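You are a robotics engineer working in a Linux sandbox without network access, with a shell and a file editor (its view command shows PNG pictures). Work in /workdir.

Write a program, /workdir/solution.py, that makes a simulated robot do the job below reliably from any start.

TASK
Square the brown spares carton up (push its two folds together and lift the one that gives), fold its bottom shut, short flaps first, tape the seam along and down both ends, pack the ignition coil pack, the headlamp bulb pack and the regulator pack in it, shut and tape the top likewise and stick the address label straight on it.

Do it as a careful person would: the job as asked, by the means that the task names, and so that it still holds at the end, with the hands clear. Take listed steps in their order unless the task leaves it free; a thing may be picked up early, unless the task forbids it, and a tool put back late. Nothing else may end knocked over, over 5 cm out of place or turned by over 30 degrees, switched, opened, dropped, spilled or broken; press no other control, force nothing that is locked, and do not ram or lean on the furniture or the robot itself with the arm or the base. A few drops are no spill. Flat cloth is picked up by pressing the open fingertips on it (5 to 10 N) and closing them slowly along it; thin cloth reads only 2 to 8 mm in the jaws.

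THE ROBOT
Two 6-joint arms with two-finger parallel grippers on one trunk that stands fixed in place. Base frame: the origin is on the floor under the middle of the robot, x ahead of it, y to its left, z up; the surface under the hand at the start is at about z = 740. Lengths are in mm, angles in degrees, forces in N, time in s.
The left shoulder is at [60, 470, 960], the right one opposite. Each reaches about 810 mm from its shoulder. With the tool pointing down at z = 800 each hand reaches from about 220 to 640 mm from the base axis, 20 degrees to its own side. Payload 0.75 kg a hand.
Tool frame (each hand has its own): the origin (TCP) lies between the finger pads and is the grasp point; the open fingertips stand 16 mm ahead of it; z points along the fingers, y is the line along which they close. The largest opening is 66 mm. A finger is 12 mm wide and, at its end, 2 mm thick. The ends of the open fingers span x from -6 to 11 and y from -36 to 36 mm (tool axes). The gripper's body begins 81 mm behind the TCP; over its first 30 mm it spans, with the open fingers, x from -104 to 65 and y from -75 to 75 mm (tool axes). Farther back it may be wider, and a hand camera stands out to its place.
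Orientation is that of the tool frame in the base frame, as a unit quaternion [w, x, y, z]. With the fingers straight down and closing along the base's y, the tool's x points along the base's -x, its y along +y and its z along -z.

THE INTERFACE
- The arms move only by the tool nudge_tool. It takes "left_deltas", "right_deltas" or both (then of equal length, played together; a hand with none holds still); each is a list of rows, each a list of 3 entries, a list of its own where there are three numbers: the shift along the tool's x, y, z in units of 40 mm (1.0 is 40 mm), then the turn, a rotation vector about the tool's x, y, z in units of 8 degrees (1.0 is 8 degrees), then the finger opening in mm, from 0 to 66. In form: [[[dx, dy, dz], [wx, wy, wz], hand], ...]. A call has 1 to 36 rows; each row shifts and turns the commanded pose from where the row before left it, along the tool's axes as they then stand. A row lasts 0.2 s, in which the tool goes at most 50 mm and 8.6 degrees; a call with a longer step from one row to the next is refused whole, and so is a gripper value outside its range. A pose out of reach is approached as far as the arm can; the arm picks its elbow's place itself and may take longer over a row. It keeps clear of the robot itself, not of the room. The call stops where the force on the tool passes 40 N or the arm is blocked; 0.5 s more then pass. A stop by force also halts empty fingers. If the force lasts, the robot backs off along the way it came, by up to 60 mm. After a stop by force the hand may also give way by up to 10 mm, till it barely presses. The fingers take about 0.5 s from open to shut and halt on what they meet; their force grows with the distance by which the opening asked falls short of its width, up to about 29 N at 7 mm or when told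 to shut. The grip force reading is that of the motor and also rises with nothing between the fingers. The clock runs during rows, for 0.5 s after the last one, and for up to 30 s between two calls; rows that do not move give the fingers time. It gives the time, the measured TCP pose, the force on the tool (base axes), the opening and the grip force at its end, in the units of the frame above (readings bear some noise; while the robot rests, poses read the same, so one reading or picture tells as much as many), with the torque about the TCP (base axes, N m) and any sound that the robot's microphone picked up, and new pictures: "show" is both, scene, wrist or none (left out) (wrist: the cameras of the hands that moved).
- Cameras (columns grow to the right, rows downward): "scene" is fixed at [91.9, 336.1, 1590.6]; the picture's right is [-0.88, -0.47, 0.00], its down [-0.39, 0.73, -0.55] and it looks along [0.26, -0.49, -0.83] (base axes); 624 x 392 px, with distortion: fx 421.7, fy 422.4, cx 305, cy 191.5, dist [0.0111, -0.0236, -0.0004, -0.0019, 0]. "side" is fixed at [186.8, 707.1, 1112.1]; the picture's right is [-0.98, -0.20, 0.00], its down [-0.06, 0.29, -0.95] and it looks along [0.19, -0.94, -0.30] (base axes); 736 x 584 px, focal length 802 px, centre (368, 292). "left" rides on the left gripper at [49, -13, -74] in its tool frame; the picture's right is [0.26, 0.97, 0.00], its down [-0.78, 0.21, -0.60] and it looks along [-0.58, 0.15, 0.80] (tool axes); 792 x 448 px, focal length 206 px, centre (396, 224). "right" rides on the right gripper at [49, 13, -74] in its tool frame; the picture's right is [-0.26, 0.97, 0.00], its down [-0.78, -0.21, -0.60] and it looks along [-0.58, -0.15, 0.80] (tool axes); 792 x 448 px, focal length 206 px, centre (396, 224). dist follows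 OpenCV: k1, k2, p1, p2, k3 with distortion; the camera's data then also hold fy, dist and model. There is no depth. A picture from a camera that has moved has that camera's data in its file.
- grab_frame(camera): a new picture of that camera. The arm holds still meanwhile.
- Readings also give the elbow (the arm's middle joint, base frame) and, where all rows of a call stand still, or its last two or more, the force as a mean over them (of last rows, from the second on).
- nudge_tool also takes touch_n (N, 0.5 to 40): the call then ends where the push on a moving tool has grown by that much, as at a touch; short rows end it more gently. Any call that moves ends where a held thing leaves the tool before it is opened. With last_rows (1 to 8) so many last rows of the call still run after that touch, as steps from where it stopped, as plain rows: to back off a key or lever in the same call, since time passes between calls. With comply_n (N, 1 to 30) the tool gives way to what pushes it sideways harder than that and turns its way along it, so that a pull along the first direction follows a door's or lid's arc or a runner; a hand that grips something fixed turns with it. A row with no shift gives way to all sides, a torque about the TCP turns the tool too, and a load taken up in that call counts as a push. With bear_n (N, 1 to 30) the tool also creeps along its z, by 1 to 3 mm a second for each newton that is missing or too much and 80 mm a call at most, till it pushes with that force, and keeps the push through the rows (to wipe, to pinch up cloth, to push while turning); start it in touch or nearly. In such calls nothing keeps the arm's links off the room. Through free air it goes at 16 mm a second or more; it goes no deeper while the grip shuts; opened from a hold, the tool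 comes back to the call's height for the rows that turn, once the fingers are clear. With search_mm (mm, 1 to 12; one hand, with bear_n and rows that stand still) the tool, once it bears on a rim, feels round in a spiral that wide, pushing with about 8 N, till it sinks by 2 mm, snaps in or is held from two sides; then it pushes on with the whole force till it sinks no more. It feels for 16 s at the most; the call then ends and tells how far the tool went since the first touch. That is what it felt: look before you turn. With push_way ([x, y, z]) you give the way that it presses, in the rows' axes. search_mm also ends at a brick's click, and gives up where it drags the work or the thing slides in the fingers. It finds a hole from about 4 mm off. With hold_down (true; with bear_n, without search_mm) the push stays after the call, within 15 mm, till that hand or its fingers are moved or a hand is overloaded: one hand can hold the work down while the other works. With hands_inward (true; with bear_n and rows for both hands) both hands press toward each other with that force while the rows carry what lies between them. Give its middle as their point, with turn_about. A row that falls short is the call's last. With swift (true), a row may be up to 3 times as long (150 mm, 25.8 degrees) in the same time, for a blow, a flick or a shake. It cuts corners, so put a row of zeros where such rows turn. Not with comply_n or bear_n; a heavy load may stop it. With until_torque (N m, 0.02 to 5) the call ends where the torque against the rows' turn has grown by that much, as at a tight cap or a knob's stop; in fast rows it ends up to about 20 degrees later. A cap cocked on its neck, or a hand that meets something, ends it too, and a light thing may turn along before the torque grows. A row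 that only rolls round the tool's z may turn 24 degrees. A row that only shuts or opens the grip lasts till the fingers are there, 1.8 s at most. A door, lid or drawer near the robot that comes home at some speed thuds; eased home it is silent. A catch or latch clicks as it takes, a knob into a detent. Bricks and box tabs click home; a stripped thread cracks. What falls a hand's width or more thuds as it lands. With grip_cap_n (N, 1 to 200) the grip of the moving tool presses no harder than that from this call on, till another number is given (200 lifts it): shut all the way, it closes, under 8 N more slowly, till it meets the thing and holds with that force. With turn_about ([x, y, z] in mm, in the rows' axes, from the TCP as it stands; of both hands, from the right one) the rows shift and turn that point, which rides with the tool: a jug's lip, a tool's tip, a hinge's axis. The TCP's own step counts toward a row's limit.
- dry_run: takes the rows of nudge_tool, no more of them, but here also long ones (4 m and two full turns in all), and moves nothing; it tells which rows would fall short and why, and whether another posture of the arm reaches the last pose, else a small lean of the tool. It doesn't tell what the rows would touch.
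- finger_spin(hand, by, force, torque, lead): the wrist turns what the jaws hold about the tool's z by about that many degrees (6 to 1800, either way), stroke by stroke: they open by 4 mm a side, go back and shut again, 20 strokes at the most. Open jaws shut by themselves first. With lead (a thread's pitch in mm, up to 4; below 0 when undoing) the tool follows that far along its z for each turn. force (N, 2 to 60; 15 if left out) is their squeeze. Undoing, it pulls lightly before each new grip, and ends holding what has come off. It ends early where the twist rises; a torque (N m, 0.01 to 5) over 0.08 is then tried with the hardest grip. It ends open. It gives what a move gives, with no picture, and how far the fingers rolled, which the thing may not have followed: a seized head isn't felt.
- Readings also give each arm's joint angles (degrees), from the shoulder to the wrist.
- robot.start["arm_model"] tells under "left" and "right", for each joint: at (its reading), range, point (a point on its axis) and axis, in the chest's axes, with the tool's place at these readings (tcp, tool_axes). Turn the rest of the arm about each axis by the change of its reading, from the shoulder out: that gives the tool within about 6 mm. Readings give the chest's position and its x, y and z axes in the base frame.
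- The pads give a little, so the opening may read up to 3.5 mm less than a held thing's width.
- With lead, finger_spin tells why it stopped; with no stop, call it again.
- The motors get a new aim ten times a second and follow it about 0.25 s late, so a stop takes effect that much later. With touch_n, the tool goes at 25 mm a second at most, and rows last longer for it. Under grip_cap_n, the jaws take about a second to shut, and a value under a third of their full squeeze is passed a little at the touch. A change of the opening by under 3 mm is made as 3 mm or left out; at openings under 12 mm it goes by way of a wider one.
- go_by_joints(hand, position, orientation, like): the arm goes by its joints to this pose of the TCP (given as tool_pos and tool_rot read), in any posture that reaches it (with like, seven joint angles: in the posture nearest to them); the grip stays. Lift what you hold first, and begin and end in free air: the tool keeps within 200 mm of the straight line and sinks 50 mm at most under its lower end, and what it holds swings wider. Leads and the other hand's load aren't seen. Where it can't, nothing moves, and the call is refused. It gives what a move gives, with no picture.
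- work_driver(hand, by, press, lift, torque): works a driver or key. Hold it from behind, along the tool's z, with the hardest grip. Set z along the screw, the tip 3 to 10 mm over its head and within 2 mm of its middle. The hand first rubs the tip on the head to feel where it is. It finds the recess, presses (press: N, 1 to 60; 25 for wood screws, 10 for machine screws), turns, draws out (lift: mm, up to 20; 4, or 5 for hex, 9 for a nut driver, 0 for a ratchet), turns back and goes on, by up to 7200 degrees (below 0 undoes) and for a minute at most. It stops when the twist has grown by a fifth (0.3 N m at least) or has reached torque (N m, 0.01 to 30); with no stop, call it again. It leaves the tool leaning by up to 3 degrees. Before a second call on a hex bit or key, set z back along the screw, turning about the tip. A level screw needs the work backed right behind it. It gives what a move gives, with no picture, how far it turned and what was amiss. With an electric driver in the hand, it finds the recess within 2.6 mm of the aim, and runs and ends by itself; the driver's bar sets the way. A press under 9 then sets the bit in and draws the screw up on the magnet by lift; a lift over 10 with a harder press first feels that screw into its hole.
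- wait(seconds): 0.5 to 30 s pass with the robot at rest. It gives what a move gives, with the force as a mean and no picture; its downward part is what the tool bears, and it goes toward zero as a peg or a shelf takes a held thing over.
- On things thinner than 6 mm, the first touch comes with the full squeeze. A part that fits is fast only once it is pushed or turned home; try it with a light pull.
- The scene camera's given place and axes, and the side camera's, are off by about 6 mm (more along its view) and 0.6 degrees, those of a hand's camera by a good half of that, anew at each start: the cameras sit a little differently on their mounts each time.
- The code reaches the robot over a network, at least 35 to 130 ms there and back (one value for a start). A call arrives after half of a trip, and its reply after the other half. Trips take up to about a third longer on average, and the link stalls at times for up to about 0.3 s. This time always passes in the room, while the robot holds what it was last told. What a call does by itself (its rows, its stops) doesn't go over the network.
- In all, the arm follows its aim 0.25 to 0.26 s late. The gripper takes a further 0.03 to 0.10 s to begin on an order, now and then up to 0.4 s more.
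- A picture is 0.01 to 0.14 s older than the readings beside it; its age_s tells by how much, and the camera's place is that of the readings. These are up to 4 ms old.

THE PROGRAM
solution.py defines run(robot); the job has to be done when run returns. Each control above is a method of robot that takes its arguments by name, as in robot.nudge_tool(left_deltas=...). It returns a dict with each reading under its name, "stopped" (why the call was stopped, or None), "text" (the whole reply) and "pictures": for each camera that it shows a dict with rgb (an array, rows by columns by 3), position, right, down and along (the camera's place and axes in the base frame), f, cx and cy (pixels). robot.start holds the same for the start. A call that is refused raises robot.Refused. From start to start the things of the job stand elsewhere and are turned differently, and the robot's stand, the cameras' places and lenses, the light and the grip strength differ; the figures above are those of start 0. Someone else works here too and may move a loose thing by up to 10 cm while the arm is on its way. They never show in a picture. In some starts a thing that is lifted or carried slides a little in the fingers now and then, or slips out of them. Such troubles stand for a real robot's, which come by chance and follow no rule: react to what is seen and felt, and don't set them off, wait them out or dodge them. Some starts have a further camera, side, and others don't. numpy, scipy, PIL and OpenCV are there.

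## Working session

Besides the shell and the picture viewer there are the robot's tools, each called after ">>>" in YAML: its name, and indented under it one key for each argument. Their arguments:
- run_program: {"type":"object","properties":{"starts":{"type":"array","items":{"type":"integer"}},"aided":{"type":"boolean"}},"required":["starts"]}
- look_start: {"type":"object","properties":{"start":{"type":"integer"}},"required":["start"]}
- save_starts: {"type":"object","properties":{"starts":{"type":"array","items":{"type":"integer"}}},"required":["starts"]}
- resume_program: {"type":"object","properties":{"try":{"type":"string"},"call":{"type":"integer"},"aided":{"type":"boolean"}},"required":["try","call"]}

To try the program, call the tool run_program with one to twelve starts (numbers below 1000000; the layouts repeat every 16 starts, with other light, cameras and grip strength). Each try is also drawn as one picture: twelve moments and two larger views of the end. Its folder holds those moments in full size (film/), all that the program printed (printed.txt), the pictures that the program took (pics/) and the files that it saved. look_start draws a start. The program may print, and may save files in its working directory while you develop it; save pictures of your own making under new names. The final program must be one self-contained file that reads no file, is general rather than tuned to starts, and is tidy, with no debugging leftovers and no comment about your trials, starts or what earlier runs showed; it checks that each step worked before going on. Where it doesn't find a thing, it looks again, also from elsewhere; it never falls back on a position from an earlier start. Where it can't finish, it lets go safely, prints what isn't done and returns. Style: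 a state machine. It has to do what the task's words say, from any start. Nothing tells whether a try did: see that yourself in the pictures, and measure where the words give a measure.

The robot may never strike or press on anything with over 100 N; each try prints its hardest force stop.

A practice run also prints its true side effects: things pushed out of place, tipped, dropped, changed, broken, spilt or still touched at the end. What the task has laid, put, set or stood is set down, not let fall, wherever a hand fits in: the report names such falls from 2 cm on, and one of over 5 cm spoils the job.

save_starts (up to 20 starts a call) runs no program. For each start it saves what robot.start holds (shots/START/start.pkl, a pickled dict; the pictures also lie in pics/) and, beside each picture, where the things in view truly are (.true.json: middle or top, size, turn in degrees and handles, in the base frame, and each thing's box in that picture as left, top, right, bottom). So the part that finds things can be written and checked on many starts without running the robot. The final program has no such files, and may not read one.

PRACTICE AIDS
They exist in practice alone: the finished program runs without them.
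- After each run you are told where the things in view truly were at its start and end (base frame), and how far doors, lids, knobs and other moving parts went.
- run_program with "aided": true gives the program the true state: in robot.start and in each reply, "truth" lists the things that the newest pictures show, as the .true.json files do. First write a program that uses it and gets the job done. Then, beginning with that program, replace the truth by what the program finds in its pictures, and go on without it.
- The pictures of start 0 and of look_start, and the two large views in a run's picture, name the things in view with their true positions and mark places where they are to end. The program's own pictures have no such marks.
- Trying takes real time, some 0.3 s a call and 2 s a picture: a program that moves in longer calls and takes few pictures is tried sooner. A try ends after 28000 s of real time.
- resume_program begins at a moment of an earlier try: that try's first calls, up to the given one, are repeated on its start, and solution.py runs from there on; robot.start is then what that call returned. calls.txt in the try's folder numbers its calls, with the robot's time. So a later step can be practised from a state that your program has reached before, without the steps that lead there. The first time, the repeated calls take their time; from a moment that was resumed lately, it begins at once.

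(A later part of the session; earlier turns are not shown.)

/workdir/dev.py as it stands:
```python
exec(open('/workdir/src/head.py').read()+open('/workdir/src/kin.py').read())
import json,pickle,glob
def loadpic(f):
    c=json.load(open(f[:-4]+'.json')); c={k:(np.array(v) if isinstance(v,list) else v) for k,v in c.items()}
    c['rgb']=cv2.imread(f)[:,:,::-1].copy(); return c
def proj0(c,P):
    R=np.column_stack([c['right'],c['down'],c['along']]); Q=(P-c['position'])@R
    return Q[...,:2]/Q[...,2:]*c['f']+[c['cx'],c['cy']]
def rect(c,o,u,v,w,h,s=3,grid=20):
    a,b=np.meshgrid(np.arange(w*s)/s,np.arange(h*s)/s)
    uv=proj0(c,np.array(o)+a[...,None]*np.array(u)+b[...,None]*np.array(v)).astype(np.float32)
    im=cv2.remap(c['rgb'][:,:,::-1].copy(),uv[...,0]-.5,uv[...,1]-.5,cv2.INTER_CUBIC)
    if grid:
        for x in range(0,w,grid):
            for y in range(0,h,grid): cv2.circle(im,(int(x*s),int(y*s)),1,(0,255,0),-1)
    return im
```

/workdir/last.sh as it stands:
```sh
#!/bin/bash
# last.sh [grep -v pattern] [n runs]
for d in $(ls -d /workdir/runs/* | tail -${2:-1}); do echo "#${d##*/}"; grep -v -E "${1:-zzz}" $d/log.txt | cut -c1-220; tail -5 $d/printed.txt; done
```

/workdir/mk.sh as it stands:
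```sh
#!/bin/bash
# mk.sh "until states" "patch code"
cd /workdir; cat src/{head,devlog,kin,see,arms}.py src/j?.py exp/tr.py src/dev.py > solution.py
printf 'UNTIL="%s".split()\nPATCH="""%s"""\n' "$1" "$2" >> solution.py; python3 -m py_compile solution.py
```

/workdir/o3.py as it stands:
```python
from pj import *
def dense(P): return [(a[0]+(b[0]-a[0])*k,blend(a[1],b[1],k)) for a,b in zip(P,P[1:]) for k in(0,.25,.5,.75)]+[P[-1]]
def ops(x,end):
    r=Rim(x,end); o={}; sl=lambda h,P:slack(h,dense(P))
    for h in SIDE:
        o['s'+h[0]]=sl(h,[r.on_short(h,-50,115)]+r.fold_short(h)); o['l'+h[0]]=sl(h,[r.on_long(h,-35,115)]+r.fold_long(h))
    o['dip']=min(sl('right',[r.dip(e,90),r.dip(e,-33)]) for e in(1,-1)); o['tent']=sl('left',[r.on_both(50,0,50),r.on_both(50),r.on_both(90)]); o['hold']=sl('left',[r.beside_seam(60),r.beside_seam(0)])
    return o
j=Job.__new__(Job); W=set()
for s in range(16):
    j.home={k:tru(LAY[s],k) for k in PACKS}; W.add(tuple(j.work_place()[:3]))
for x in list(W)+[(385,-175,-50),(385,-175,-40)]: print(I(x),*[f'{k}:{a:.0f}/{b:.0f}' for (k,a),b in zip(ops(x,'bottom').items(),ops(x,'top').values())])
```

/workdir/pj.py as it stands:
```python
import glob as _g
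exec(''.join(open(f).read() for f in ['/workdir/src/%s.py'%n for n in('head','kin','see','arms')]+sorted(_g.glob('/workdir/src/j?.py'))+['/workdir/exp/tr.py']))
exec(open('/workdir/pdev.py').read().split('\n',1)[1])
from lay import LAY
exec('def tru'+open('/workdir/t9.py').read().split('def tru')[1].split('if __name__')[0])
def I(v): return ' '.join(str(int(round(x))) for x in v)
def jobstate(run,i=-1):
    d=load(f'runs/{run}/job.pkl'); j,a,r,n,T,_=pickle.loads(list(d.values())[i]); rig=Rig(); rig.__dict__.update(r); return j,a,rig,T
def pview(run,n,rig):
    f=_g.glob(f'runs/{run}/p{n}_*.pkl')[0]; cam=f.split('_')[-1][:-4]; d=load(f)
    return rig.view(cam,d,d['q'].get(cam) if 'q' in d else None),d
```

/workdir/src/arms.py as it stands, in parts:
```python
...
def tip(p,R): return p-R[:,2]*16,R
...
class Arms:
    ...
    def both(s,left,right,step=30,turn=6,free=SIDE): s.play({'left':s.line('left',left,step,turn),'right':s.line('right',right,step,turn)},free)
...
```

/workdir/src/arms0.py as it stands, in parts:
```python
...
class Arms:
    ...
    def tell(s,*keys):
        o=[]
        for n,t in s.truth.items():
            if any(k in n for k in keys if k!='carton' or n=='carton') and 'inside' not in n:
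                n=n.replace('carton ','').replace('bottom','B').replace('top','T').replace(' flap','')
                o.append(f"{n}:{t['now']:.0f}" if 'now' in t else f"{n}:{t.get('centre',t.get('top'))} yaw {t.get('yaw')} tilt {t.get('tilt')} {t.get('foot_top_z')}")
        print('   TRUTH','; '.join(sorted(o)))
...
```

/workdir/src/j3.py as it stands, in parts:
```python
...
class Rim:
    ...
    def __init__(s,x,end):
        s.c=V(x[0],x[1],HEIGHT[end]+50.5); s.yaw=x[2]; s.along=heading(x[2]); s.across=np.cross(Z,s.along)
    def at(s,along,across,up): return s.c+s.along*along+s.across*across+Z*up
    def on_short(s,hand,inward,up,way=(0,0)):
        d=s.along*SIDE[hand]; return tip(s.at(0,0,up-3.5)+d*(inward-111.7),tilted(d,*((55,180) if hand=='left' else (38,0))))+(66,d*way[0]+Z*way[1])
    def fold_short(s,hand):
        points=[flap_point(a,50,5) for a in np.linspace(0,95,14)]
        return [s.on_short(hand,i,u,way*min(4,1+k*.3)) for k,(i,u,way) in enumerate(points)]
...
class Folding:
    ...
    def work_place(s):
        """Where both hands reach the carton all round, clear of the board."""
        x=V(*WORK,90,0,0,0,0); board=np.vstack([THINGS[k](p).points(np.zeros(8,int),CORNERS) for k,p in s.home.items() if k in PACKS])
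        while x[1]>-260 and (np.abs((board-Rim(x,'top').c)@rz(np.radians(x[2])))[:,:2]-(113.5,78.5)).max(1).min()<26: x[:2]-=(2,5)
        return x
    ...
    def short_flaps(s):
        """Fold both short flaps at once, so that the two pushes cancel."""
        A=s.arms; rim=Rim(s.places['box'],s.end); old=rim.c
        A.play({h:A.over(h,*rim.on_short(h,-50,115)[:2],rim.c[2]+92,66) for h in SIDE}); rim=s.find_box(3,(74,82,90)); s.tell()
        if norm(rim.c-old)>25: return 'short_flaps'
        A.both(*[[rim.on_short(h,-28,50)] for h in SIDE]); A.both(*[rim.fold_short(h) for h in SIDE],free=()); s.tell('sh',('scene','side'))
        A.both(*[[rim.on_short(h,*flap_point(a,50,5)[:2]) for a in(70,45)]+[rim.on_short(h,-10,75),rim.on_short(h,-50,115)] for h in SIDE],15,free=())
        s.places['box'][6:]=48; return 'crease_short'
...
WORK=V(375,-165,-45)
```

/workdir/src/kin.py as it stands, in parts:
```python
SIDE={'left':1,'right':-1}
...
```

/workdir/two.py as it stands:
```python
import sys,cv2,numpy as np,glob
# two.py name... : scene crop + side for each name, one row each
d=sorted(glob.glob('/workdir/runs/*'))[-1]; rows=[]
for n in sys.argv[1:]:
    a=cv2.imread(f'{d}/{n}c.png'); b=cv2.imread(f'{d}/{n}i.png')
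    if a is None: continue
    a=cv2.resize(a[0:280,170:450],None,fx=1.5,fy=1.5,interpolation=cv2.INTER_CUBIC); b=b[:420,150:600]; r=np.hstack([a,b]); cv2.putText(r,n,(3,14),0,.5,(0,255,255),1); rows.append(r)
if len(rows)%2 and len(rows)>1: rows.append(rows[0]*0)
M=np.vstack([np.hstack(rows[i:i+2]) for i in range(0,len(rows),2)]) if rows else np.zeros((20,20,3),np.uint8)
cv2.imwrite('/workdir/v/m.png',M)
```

View /workdir/v/m.png

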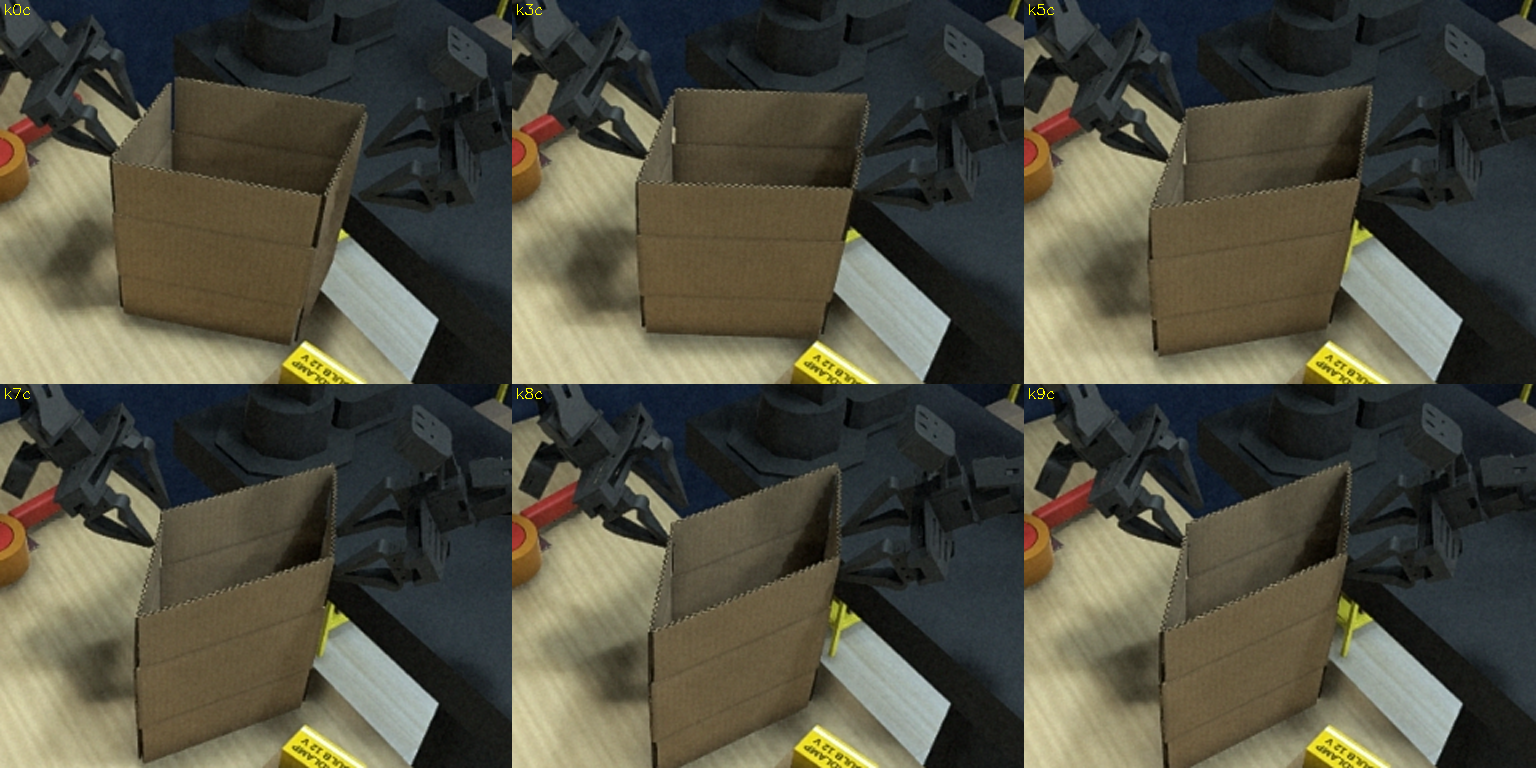

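```bash
cd /workdir
python3 - <<'E'
s=open('/workdir/src/j3.py').read()
s=s.replace("""    def on_short(s,hand,inward,up,way=(0,0)):
        d=s.along*SIDE[hand]; return tip(s.at(0,0,up-3.5)+d*(inward-111.7),""","""    def on_short(s,hand,inward,up,way=(0,0)):
        \"\"\"On a carton that is askew, one finger passes outside the sharp corner and keeps it from folding up.\"\"\"
        d=s.along*SIDE[hand]; aside=-SIDE[hand]*s.askew*np.interp(inward,(-18,-5),(55,47))
        return tip(s.at(0,aside,up-3.5)+d*(inward-111.7),""")
s=s.replace("s.across=np.cross(Z,s.along)\n","s.across=np.cross(Z,s.along); s.askew=np.sign(90-x[3])*(end=='bottom')\n")
s=s.replace("A.both(*[[rim.on_short(h,-28,50)] for h in SIDE]); A.both(*[rim.fold_short(h) for h in SIDE],free=()); s.tell('sh',('scene','side'))",
"""A.both(*[[rim.on_short(h,-36,50)] for h in SIDE]); A.both(*[[rim.on_short(h,-20,50)] for h in SIDE])
        A.both(*[[rim.on_short(h,-12,50)]+rim.fold_short(h)[:4] for h in SIDE],5,free=()); s.tell('s0',('scene','side'))
        A.both(*[rim.fold_short(h)[4:] for h in SIDE],free=()); s.tell('sh',('scene','side'))""")
s=s.replace("np.linspace(0,95,14)","np.linspace(0,88,14)")
open('/workdir/src/j3.py','w').write(s)
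E
sed -i 's/90,0,0,0,0); board/80,0,0,0,0); board/' src/j3.py; sed -i 's/W.add(tuple(j.work_place()\[:3\]))/W.add(tuple(j.work_place()[:4]))/; s/(385,-175,-50),(385,-175,-40)/(385,-175,-50,80),(385,-175,-40,100)/' o3.py; python3 o3.py; ./mk.sh 'take_gun' ''
```

```text
375 -165 -45 80 sl:31/28 ll:25/18 sr:-99/21 lr:52/43 dip:47/43 tent:37/31 hold:29/23
355 -215 -45 80 sl:21/21 ll:16/11 sr:3/22 lr:44/34 dip:50/49 tent:28/23 hold:22/16
385 -175 -50 80 sl:32/28 ll:14/12 sr:-99/24 lr:52/43 dip:47/42 tent:36/30 hold:23/17
385 -175 -40 100 sl:36/24 ll:24/17 sr:7/12 lr:53/44 dip:46/41 tent:33/27 hold:28/22
```

>>> resume_program:
  try: "069_start10"
  call: 60
  aided: true

```text
start 10: the program ran to its end; ended at 179 s after 40 calls; force stops 0; side effects: pk carton back bottom is still touched; pk carton front bottom is still touched; picture: runs/072_start10/film.png
truly, at the start (base frame, mm): brown spares carton middle [472.0, -208.0, 742.0], turned -94.0 degrees; ignition coil pack middle [372.0, 110.0, 770.0], turned -75.0 degrees; brown spares carton inside top [428.0, -205.0, 818.0], turned -94.0 degrees; headlamp bulb pack middle [356.0, -6.0, 771.0], turned -75.0 degrees; regulator pack middle [443.0, 17.0, 767.0], turned -75.0 degrees; address label middle [567.0, 110.0, 815.0], turned -80.0 degrees; brown spares carton back bottom flap middle [374.0, -352.0, 751.0], turned to 0.0 degrees (shut 90.0, open 0.0); small goods board middle [389.0, 44.0, 744.0], turned -75.0 degrees; brown spares carton front bottom flap middle [384.0, -202.0, 742.0], turned to 0.0 degrees (shut 90.0, open 0.0); brown spares carton back wall middle [463.0, -358.0, 751.0], turned to 178.0 degrees (shut 90.0, open 0.0); brown spares carton left bottom flap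 middle [390.0, -168.0, 748.0], turned to 0.0 degrees (shut 90.0, open 0.0); brown spares carton left wall middle [475.0, -173.0, 748.0], turned to 2.0 degrees (shut 90.0, open 0.0); brown spares carton back top flap middle [551.0, -364.0, 751.0], turned to 0.0 degrees (shut 90.0, open 0.0); brown spares carton front top flap middle [561.0, -214.0, 742.0], turned to 0.0 degrees (shut 90.0, open 0.0); brown spares carton left top flap middle [559.0, -179.0, 748.0], turned to 0.0 degrees (shut 90.0, open 0.0); label feeder middle [593.0, 115.0, 777.0], turned -80.0 degrees
truly, at the end (base frame, mm): brown spares carton middle [332.0, -250.0, 867.0], turned -41.0 degrees; ignition coil pack middle [378.0, 114.0, 770.0], turned -71.0 degrees; headlamp bulb pack middle [372.0, -4.0, 771.0], turned -70.0 degrees; regulator pack middle [455.0, 27.0, 767.0], turned -71.0 degrees; address label middle [567.0, 110.0, 815.0], turned -80.0 degrees; brown spares carton back bottom flap middle [431.0, -138.0, 955.0], turned to 7.3 degrees (shut 90.0, open 0.0); brown spares carton front bottom flap middle [333.0, -248.0, 956.0], turned to 1.7 degrees (shut 90.0, open 0.0); brown spares carton left bottom flap middle [326.0, -142.0, 925.0], turned to 72.5 degrees (shut 90.0, open 0.0); brown spares carton back wall middle [434.0, -134.0, 866.0], turned to 90.5 degrees (shut 90.0, open 0.0); brown spares carton left wall middle [299.0, -118.0, 867.0], turned to 89.5 degrees (shut 90.0, open 0.0); brown spares carton right bottom flap middle [440.0, -241.0, 925.0], turned to 72.2 degrees (shut 90.0, open 0.0); brown spares carton front top flap middle [331.0, -251.0, 778.0], turned to -1.3 degrees (shut 90.0, open 0.0); brown spares carton left top flap middle [297.0, -118.0, 782.0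], turned to -1.4 degrees (shut 90.0, open 0.0); brown spares carton right wall middle [467.0, -265.0, 867.0], turned to 89.5 degrees (shut 90.0, open 0.0); brown spares carton back top flap middle [431.0, -138.0, 778.0], turned to 6.2 degrees (shut 90.0, open 0.0); brown spares carton right top flap middle [467.0, -266.0, 782.0], turned to 0.0 degrees (shut 90.0, open 0.0)
truly, parts that move: brown spares carton back bottom flap turns from 90 (shut) to 0 (open) degrees: 0 at the start, -0.7 to 7.4 on the way, 7.3 at the end; brown spares carton front bottom flap turns from 90 (shut) to 0 (open) degrees: 0 at the start, -1.1 to 1.7 on the way, 1.7 at the end; brown spares carton back wall turns from 90 (shut) to 0 (open) degrees: 178 at the start, 90.4 to 178 on the way, 90.5 at the end; brown spares carton left bottom flap turns from 90 (shut) to 0 (open) degrees: 0 at the start, 0 to 137 on the way, 72.5 at the end; brown spares carton left wall turns from 90 (shut) to 0 (open) degrees: 2 at the start, 2 to 89.6 on the way, 89.5 at the end; brown spares carton back top flap turns from 90 (shut) to 0 (open) degrees: 0 at the start, 0 to 6.6 on the way, 6.2 at the end; brown spares carton front top flap turns from 90 (shut) to 0 (open) degrees: 0 at the start, -1.3 to 1.2 on the way, -1.3 at the end; brown spares carton left top flap turns from 90 (shut) to 0 (open) degrees: 0 at the start, -1.4 to 1.1 on the way, -1.4 at the end
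```

```bash
cd /workdir && ./last.sh '\^\^|~~' | cut -c1-170; python3 two.py s0 sh d1 d-1 lo
```

```text
#072_start10
resumed (np.float64(0.30000000000001137), '/workdir/runs/069_start10/job.pkl')
== short_flaps call 60 t=124 real=0
   found 64 [347.7, -207.9, -46.3, 79.1, -0.3, 0.4, 4.1, 0.3] [0.8 0.8] 0.57
   T  c 346 -204 866 l -46/0 hz -1.00 th 78 B -1/-1/1/0 T 1/-/0/0 | l e -3 0 -3 f 0 2 0 g66 r e 2 -1 -3 f 0 0 -1 g66
   T s0 c 340 -205 866 l -44/0 hz -1.00 th 85 B 0/-1/18/15 T 1/-/0/0 | l e -9 -1 -2 f 4 -3 -1 g66 r e 3 -7 -2 f -3 4 -2 g66
   T sh c 339 -202 866 l -44/-0 hz -1.00 th 88 B 1/0/91/86 T 0/-/0/0 | l e -6 -2 -1 f 2 -1 -5 g66 r e 2 -3 0 f -1 2 -4 g66
== crease_short call 74 t=144 real=24
   found 77 [338.7, -201.7, -45.8, 86.5, 1.5, 1.6, 48.4, 43.0] [0.8 0.8] 0.58
   T  c 338 -197 866 l -46/0 hz -1.00 th 87 B 1/0/46/43 T 0/-/0/0 | l e -1 -1 -7 f -1 2 1 g66 r e -1 0 1 f 0 0 -1 g66
   T d1 c 339 -198 868 l -46/-1 hz -1.00 th 87 B 1/-1/46/137 T 0/2/-/0 | l e 1 3 -1 f 0 -1 0 g66 r e -3 -1 -4 f 0 -1 -2 g46
   T d-1 c 333 -197 875 l -44/6 hz -0.99 th 87 B 0/-1/137/72 T 0/2/1/- | l e 1 3 -1 f 0 -1 0 g66 r e -1 -2 -3 f 0 1 -2 g46
== long_flaps call 91 t=170 real=52
   found 95 [330.8, -195.3, -43.5, 86.7, 3.5, -1.2, 92.3, 84.5] [0.9 1.2] 0.67
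   T  c 329 -191 866 l -43/0 hz -1.00 th 87 B 0/-1/80/72 T 0/1/1/0 | l e 4 0 -1 f 0 -1 0 g66 r e -2 -2 2 f 2 2 -3 g66
  STOP 98 stopped in row 17 (left hand): the arm was blocked (hand on something outside); the commanded pose is now the measured one
  File "solution.py", line 416, in both
    def both(s,left,right,step=30,turn=6,free=SIDE): s.play({'left':s.line('left',left,step,turn),'right':s.line('right',right,step,turn)},free)
  File "solution.py", line 388, in play
    s.send(**rows)
  File "solution.py", line 374, in send
    s.reset(); raise Trouble(why)
<run_path>.Trouble: stopped in row 17 (left hand): the arm was blocked (hand on something outside); the commanded pose is now the measured one

   T end c 383 -192 867 l -41/-0 hz -1.00 th 90 B 2/7/73/72 T -1/6/-1/- | l e 0 0 0 f 1 -1 -1 g66 r e 0 0 0 f 1 1 -2 g66
== end call 100 t=179 real=66[ WARN:0@0.057] global loadsave.cpp:275 findDecoder imread_('/workdir/runs/072_start10/loc.png'): can't open/read file: check file path/integrity
[ WARN:0@0.057] global loadsave.cpp:275 findDecoder imread_('/workdir/runs/072_start10/loi.png'): can't open/read file: check file path/integrity
```

View /workdir/v/m.png

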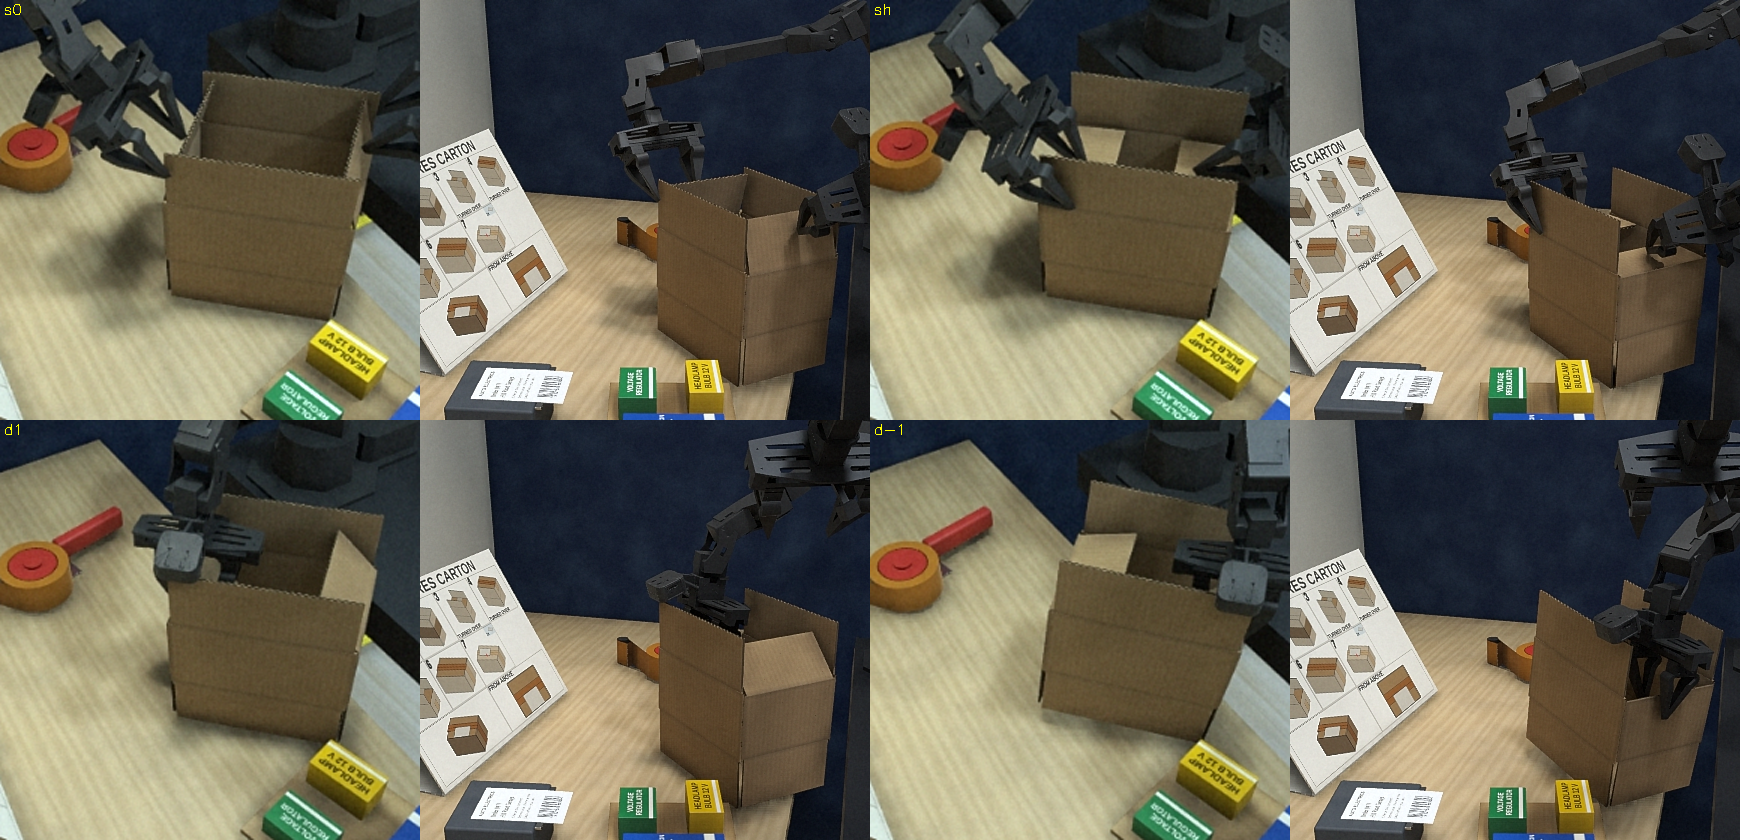

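```bash
cd /workdir && cut -c1-200 runs/061*/log.txt | head -40; cat exp/fl.py; sed -n '/^def run/,$p' runs/061*/solution.py
```

```text
resumed (np.float64(1.7999999999999972), '/workdir/runs/037_start0/states.pkl')
BOX b [ 368.  -144.2  866.3] l [-0.27, -0.96, 0.0] h [-0.0, 0.0, -1.0] th 87.4
   TRUTH back B:0; back T:-0; front B:-1; front T:1; left B:100; left T:0; right B:106; right T:-0
87.0 l 412 23 1029 err -2 1 -7 est 0 1 2 g 65.8 
87.0 r 325 -291 1047 err -2 1 1 est 0 -1 1 g 65.8 
BOX f0 [ 367.5 -144.   866.3] l [-0.26, -0.97, 0.0] h [-0.0, 0.0, -1.0] th 87.6
   TRUTH back B:0; front B:-1; front T:2; left B:50; left T:0; right B:54; right T:-0
[-1.   0.3  0. ] [  35.5    6.4   96.5    9.3   84.8 -130.6]
97.5 r 334 -236 998 err 1 0 -1 est 0 1 2 g 65.8 
98.3 r 332 -234 969 err -2 1 0 est 1 0 -1 g 51.8 
100.2 r 336 -234 928 err 2 1 -1 est -1 -1 -2 g 49.2 
BOX f1 [ 367.5 -144.   866.4] l [-0.26, -0.97, -0.0] h [0.0, 0.0, -1.0] th 87.6
   TRUTH back B:0; back T:-0; front B:-1; front T:2; left B:50; left T:0; right B:101; right T:-0
102.2 r 335 -235 902 err 0 -2 -2 est -1 0 -2 g 46.2 
BOX f2 [ 366.5 -145.   866.4] l [-0.26, -0.97, 0.0] h [-0.0, -0.0, -1.0] th 87.5
   TRUTH back B:0; back T:-0; front B:-1; front T:2; left B:50; left T:0; right B:132; right T:-0
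103.9 r 334 -237 897 err 1 2 0 est 0 -1 -3 g 29.2 stopped in row 4 (right hand): the held thing left the tool; the commanded pose is now the measured one
BOX g30 [ 366. -143.  867.] l [-0.26, -0.97, -0.0] h [0.0, 0.0, -1.0] th 87.4
   TRUTH back B:0; back T:-0; front B:-1; front T:1; left B:50; left T:0; right B:146; right T:-0
105.7 r 332 -244 897 err 0 1 0 est -1 0 -2 g 17.2 stopped in row 4 (right hand): the held thing left the tool; the commanded pose is now the measured one
BOX g18 [ 360.  -143.8  866.4] l [-0.2, -0.98, 0.0] h [-0.0, -0.0, -1.0] th 88.1
   TRUTH back B:0; back T:-0; front B:-1; front T:1; left B:50; left T:0; right B:160; right T:-0
107.5 r 329 -250 897 err -1 0 0 est 0 0 -2 g 8.4 
BOX g8 [ 352.3 -144.5  866.7] l [-0.15, -0.99, -0.0] h [0.0, 0.0, -1.0] th 88.0
   TRUTH back B:0; back T:-0; front B:-1; front T:1; left B:50; left T:0; right B:172; right T:-0
109.2 r 328 -253 896 err 0 0 0 est 0 0 -3 g 7.8 
BOX g0 [ 350.5 -148.2  866.3] l [-0.15, -0.99, 0.0] h [-0.0, -0.0, -1.0] th 87.9
   TRUTH back B:0; back T:-0; front B:-1; front T:1; left B:50; right B:172; right T:-0
110.7 r 334 -242 897 err 1 -2 0 est 0 1 -2 g 40.0 
113.9 r 334 -238 1019 err 1 -1 0 est 0 1 0 g 46.0 
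BOX f3 [ 351.3 -151.8  866.3] l [-0.14, -0.99, 0.0] h [0.0, -0.0, -1.0] th 86.9
   TRUTH back B:0; back T:-0; front B:-1; front T:1; left B:50; left T:0; right B:125; right T:-0
def spin(A,c,B,goal,yaw):
    h='right'; l,w,_=B.T; p,R=tip(c+w*76.8+Z*70,frame(-Z,l))
    A.swing(h,p+Z*85,R,flip=False); A.grip(h,40); A.move(h,p,step=15); A.grip(h,0,grip_cap_n=20)
    drag(A,c,goal,yaw); A.grip(h,30); A.by(h,Z*85)

def shut(A,c,l,zh,T=55,first=0):
    """l: unit vector to the right-hand end; zh: height of the long flaps' creases"""
    def hand(s,along,lat,up,rho=0,g=66,at=0,F=O,az=0,T=T):
        """along: from the middle, lat: inward from this hand's long crease; at: -1 outer tip, 0 middle, 1 inner tip"""
        e=l*s; n=np.cross(e,Z); R=rz(np.radians(az))@tilted(-e,T,0)@rz(np.radians(-rho)); p=V(*c[:2],zh)+e*along+n*(lat-76.8)+Z*up
        return tip(p+R[:,1]*at*g/2,R@rz(np.pi*(s<0)))+(g,e*F[0]+n*F[1]+Z*F[2])
    def two(ws,**k): return A.both([hand(-1,*w) for w in ws],[hand(1,*w) for w in ws],**k)
    def short(a,r=50,off=5):
        t=np.radians(a); return (111.7-r*np.sin(t)+off*np.cos(t),76.8,-3.5+r*np.cos(t)+off*np.sin(t),0,66,0,-V(np.cos(t),0,np.sin(t))*min(4,1+a/25))
    def long(a,r=54,off=5):
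        t=np.radians(a); return r*np.sin(t)-off*np.cos(t),r*np.cos(t)+off*np.sin(t),V(0,np.cos(t),-np.sin(t))*min(6,1+a/14)
    if first<=0:
        A.grip(('left','right'),66)
        A.play({h:A.over(h,*hand(s,170,76.8,110)[:2],zh+100,flip=False) for h,s in(('left',-1),('right',1))})
        two([(140,76.8,48)])
        two([short(a) for a in np.linspace(0,95,14)],free=False); box(A,'f1')
        for h,s in(('left',-1),('right',1)):
            A.path(h,[hand(s,*short(70)),hand(s,*short(45)[:3]),hand(s,120,76.8,75),hand(s,160,76.8,100),hand(s,160,42,90,20,66,1),hand(s,95,42,55,20,66,1),hand(s,80,58,48,20,66,1)],step=15,free=False)
            A.path(h,[hand(s,72,58,20,20,66,1,-Z*2),hand(s,64,58,-2,20,66,1,-Z*4)],step=6,free=False)
        h='right'
        A.path(h,[hand(1,64,58+(r-20)/12,-2,r,66,1,V(0,(r-20)/20,-4)) for r in np.linspace(20,70,11)],free=False); box(A,'f2')
    h='right'
    A.path(h,[hand(1,34,39,44,r,g,-1,V(0,2.5,-2)) for r,g in zip(np.linspace(70,-30,16),np.interp(np.linspace(0,1,16),(0,.3),(66,40)))],free=False)
    A.path(h,[hand(1,34+(a-40)*.8,*long(a)[:2],np.interp(a,(40,70),(-30,0)),np.interp(a,(40,60),(40,0)),-1,long(a)[2]) for a in np.linspace(40,90,11)]+[hand(1,78,*long(90)[:2],0,0,0,-Z*6)],free=False); box(A,'f3')
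    h='left'
    A.path(h,[hand(-1,80,48,25,20,66,1),hand(-1,160,42,90,20,66,1)],step=15,free=False)
    A.path(h,[hand(-1,140,-10,100,0,66,1,O,25,50),hand(-1,-10,-35,95,0,66,1,O,54,45),hand(-1,-25,-25,56,0,66,1,O,54,45)])
    A.path(h,[hand(-1,-25,*long(a,56,7)[:2],0,66,1,long(a)[2]*.7,54,45) for a in np.linspace(0,90,16)],free=False); box(A,'f4')
    A.path(h,[hand(-1,-25,96,7,0,66,1,-Z*4,54,45),hand(-1,-25,96,4,0,66,1,-Z*10,54,45)],step=6,free=False); box(A,'f5')
    A.path('right',[hand(1,78,54,30,0,0),hand(1,140,54,100,0,0)],free=False); box(A,'f6')
def run(robot):
    A=Arms(robot); c,B,th=box(A,'b'); l=B[:,0]; zh=c[2]+50.5; hand=mkhand(c,l,zh); h='right'
    A.both([hand(-1,110,76.8,60),hand(-1,160,76.8,110)],[hand(1,110,76.8,60),hand(1,140,76.8,120)],free=False); box(A,'f0')
    n=np.cross(l,Z)
    def P(inn,up,g,F=O):
        R=tilted(n,12,180); R=R if True else R
        return tip(V(*c[:2],zh-3.5)+l*(111.7-inn+g/2)+n*12+Z*up,R)+(g,F)
    print(n,ik(h,*P(40,60,50)[:2]))
    A.play({h:A.over(h,*P(40,70,50)[:2],zh+60,flip=False)}); A.path(h,[P(40,40,50)])
    A.path(h,[P(40,0,50,-Z*4)],step=6,free=False); box(A,'f1')
    A.path(h,[P(40,-25,46,-Z*5)],step=5,free=False); box(A,'f2')
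    for g in(30,18,8,0):
        A.path(h,[P(g-4,-32,g,-Z*3)]*4,step=3,free=False); box(A,f'g{g}')
    A.path(h,[P(30,-32,40)]*3,free=False); A.path(h,[P(36,90,46)],step=10,free=False); box(A,'f3')
```

```bash
cd /workdir; ls; ls src exp; wc -l src/*.py; cat mk.sh; cat last.sh
```

```text
__pycache__
b.sh
cal.pkl
cal.py
ch.py
chk.py
crop.py
d1.py
d2.py
dev.py
exp
f1.py
fitK.py
fitf.py
fitf2.py
fitk.py
fix0.pkl
fix10.pkl
fix5.pkl
hull.py
hull2.py
k1.py
k2.py
k3.py
k4.py
k5.py
k6.py
last.sh
lay.pkl
lay.py
lay2.py
mk.sh
mont.py
o1.py
o2.py
o3.py
o4.py
o5.py
ov.py
pdev.py
pics
pj.py
runs
shots
solution.py
src
start0
t1.py
t10.py
t11.py
t2.py
t3.py
t4.py
t5.py
t6.py
t7.py
t8.py
t9.py
tools_show.py
top.py
two.py
up.py
v
exp:
e1.py
e2.py
fl.py
gun.py
hd.py
hook46.py
sq.py
tr.py
tu.py
up.py
x.py

src:
arms.py
arms0.py
base0.py
dev.py
devlog.py
head.py
j1.py
j2.py
j3.py
j9.py
kin.py
see.py
  114 src/arms.py
  133 src/arms0.py
   36 src/base0.py
   63 src/dev.py
    3 src/devlog.py
   23 src/head.py
   59 src/j1.py
  101 src/j2.py
   81 src/j3.py
   10 src/j9.py
   38 src/kin.py
  241 src/see.py
  902 total
#!/bin/bash
# mk.sh "until states" "patch code"
cd /workdir; cat src/{head,devlog,kin,see,arms}.py src/j?.py exp/tr.py src/dev.py > solution.py
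printf 'UNTIL="%s".split()\nPATCH="""%s"""\n' "$1" "$2" >> solution.py; python3 -m py_compile solution.py
#!/bin/bash
# last.sh [grep -v pattern] [n runs]
for d in $(ls -d /workdir/runs/* | tail -${2:-1}); do echo "#${d##*/}"; grep -v -E "${1:-zzz}" $d/log.txt | cut -c1-220; tail -5 $d/printed.txt; done
```

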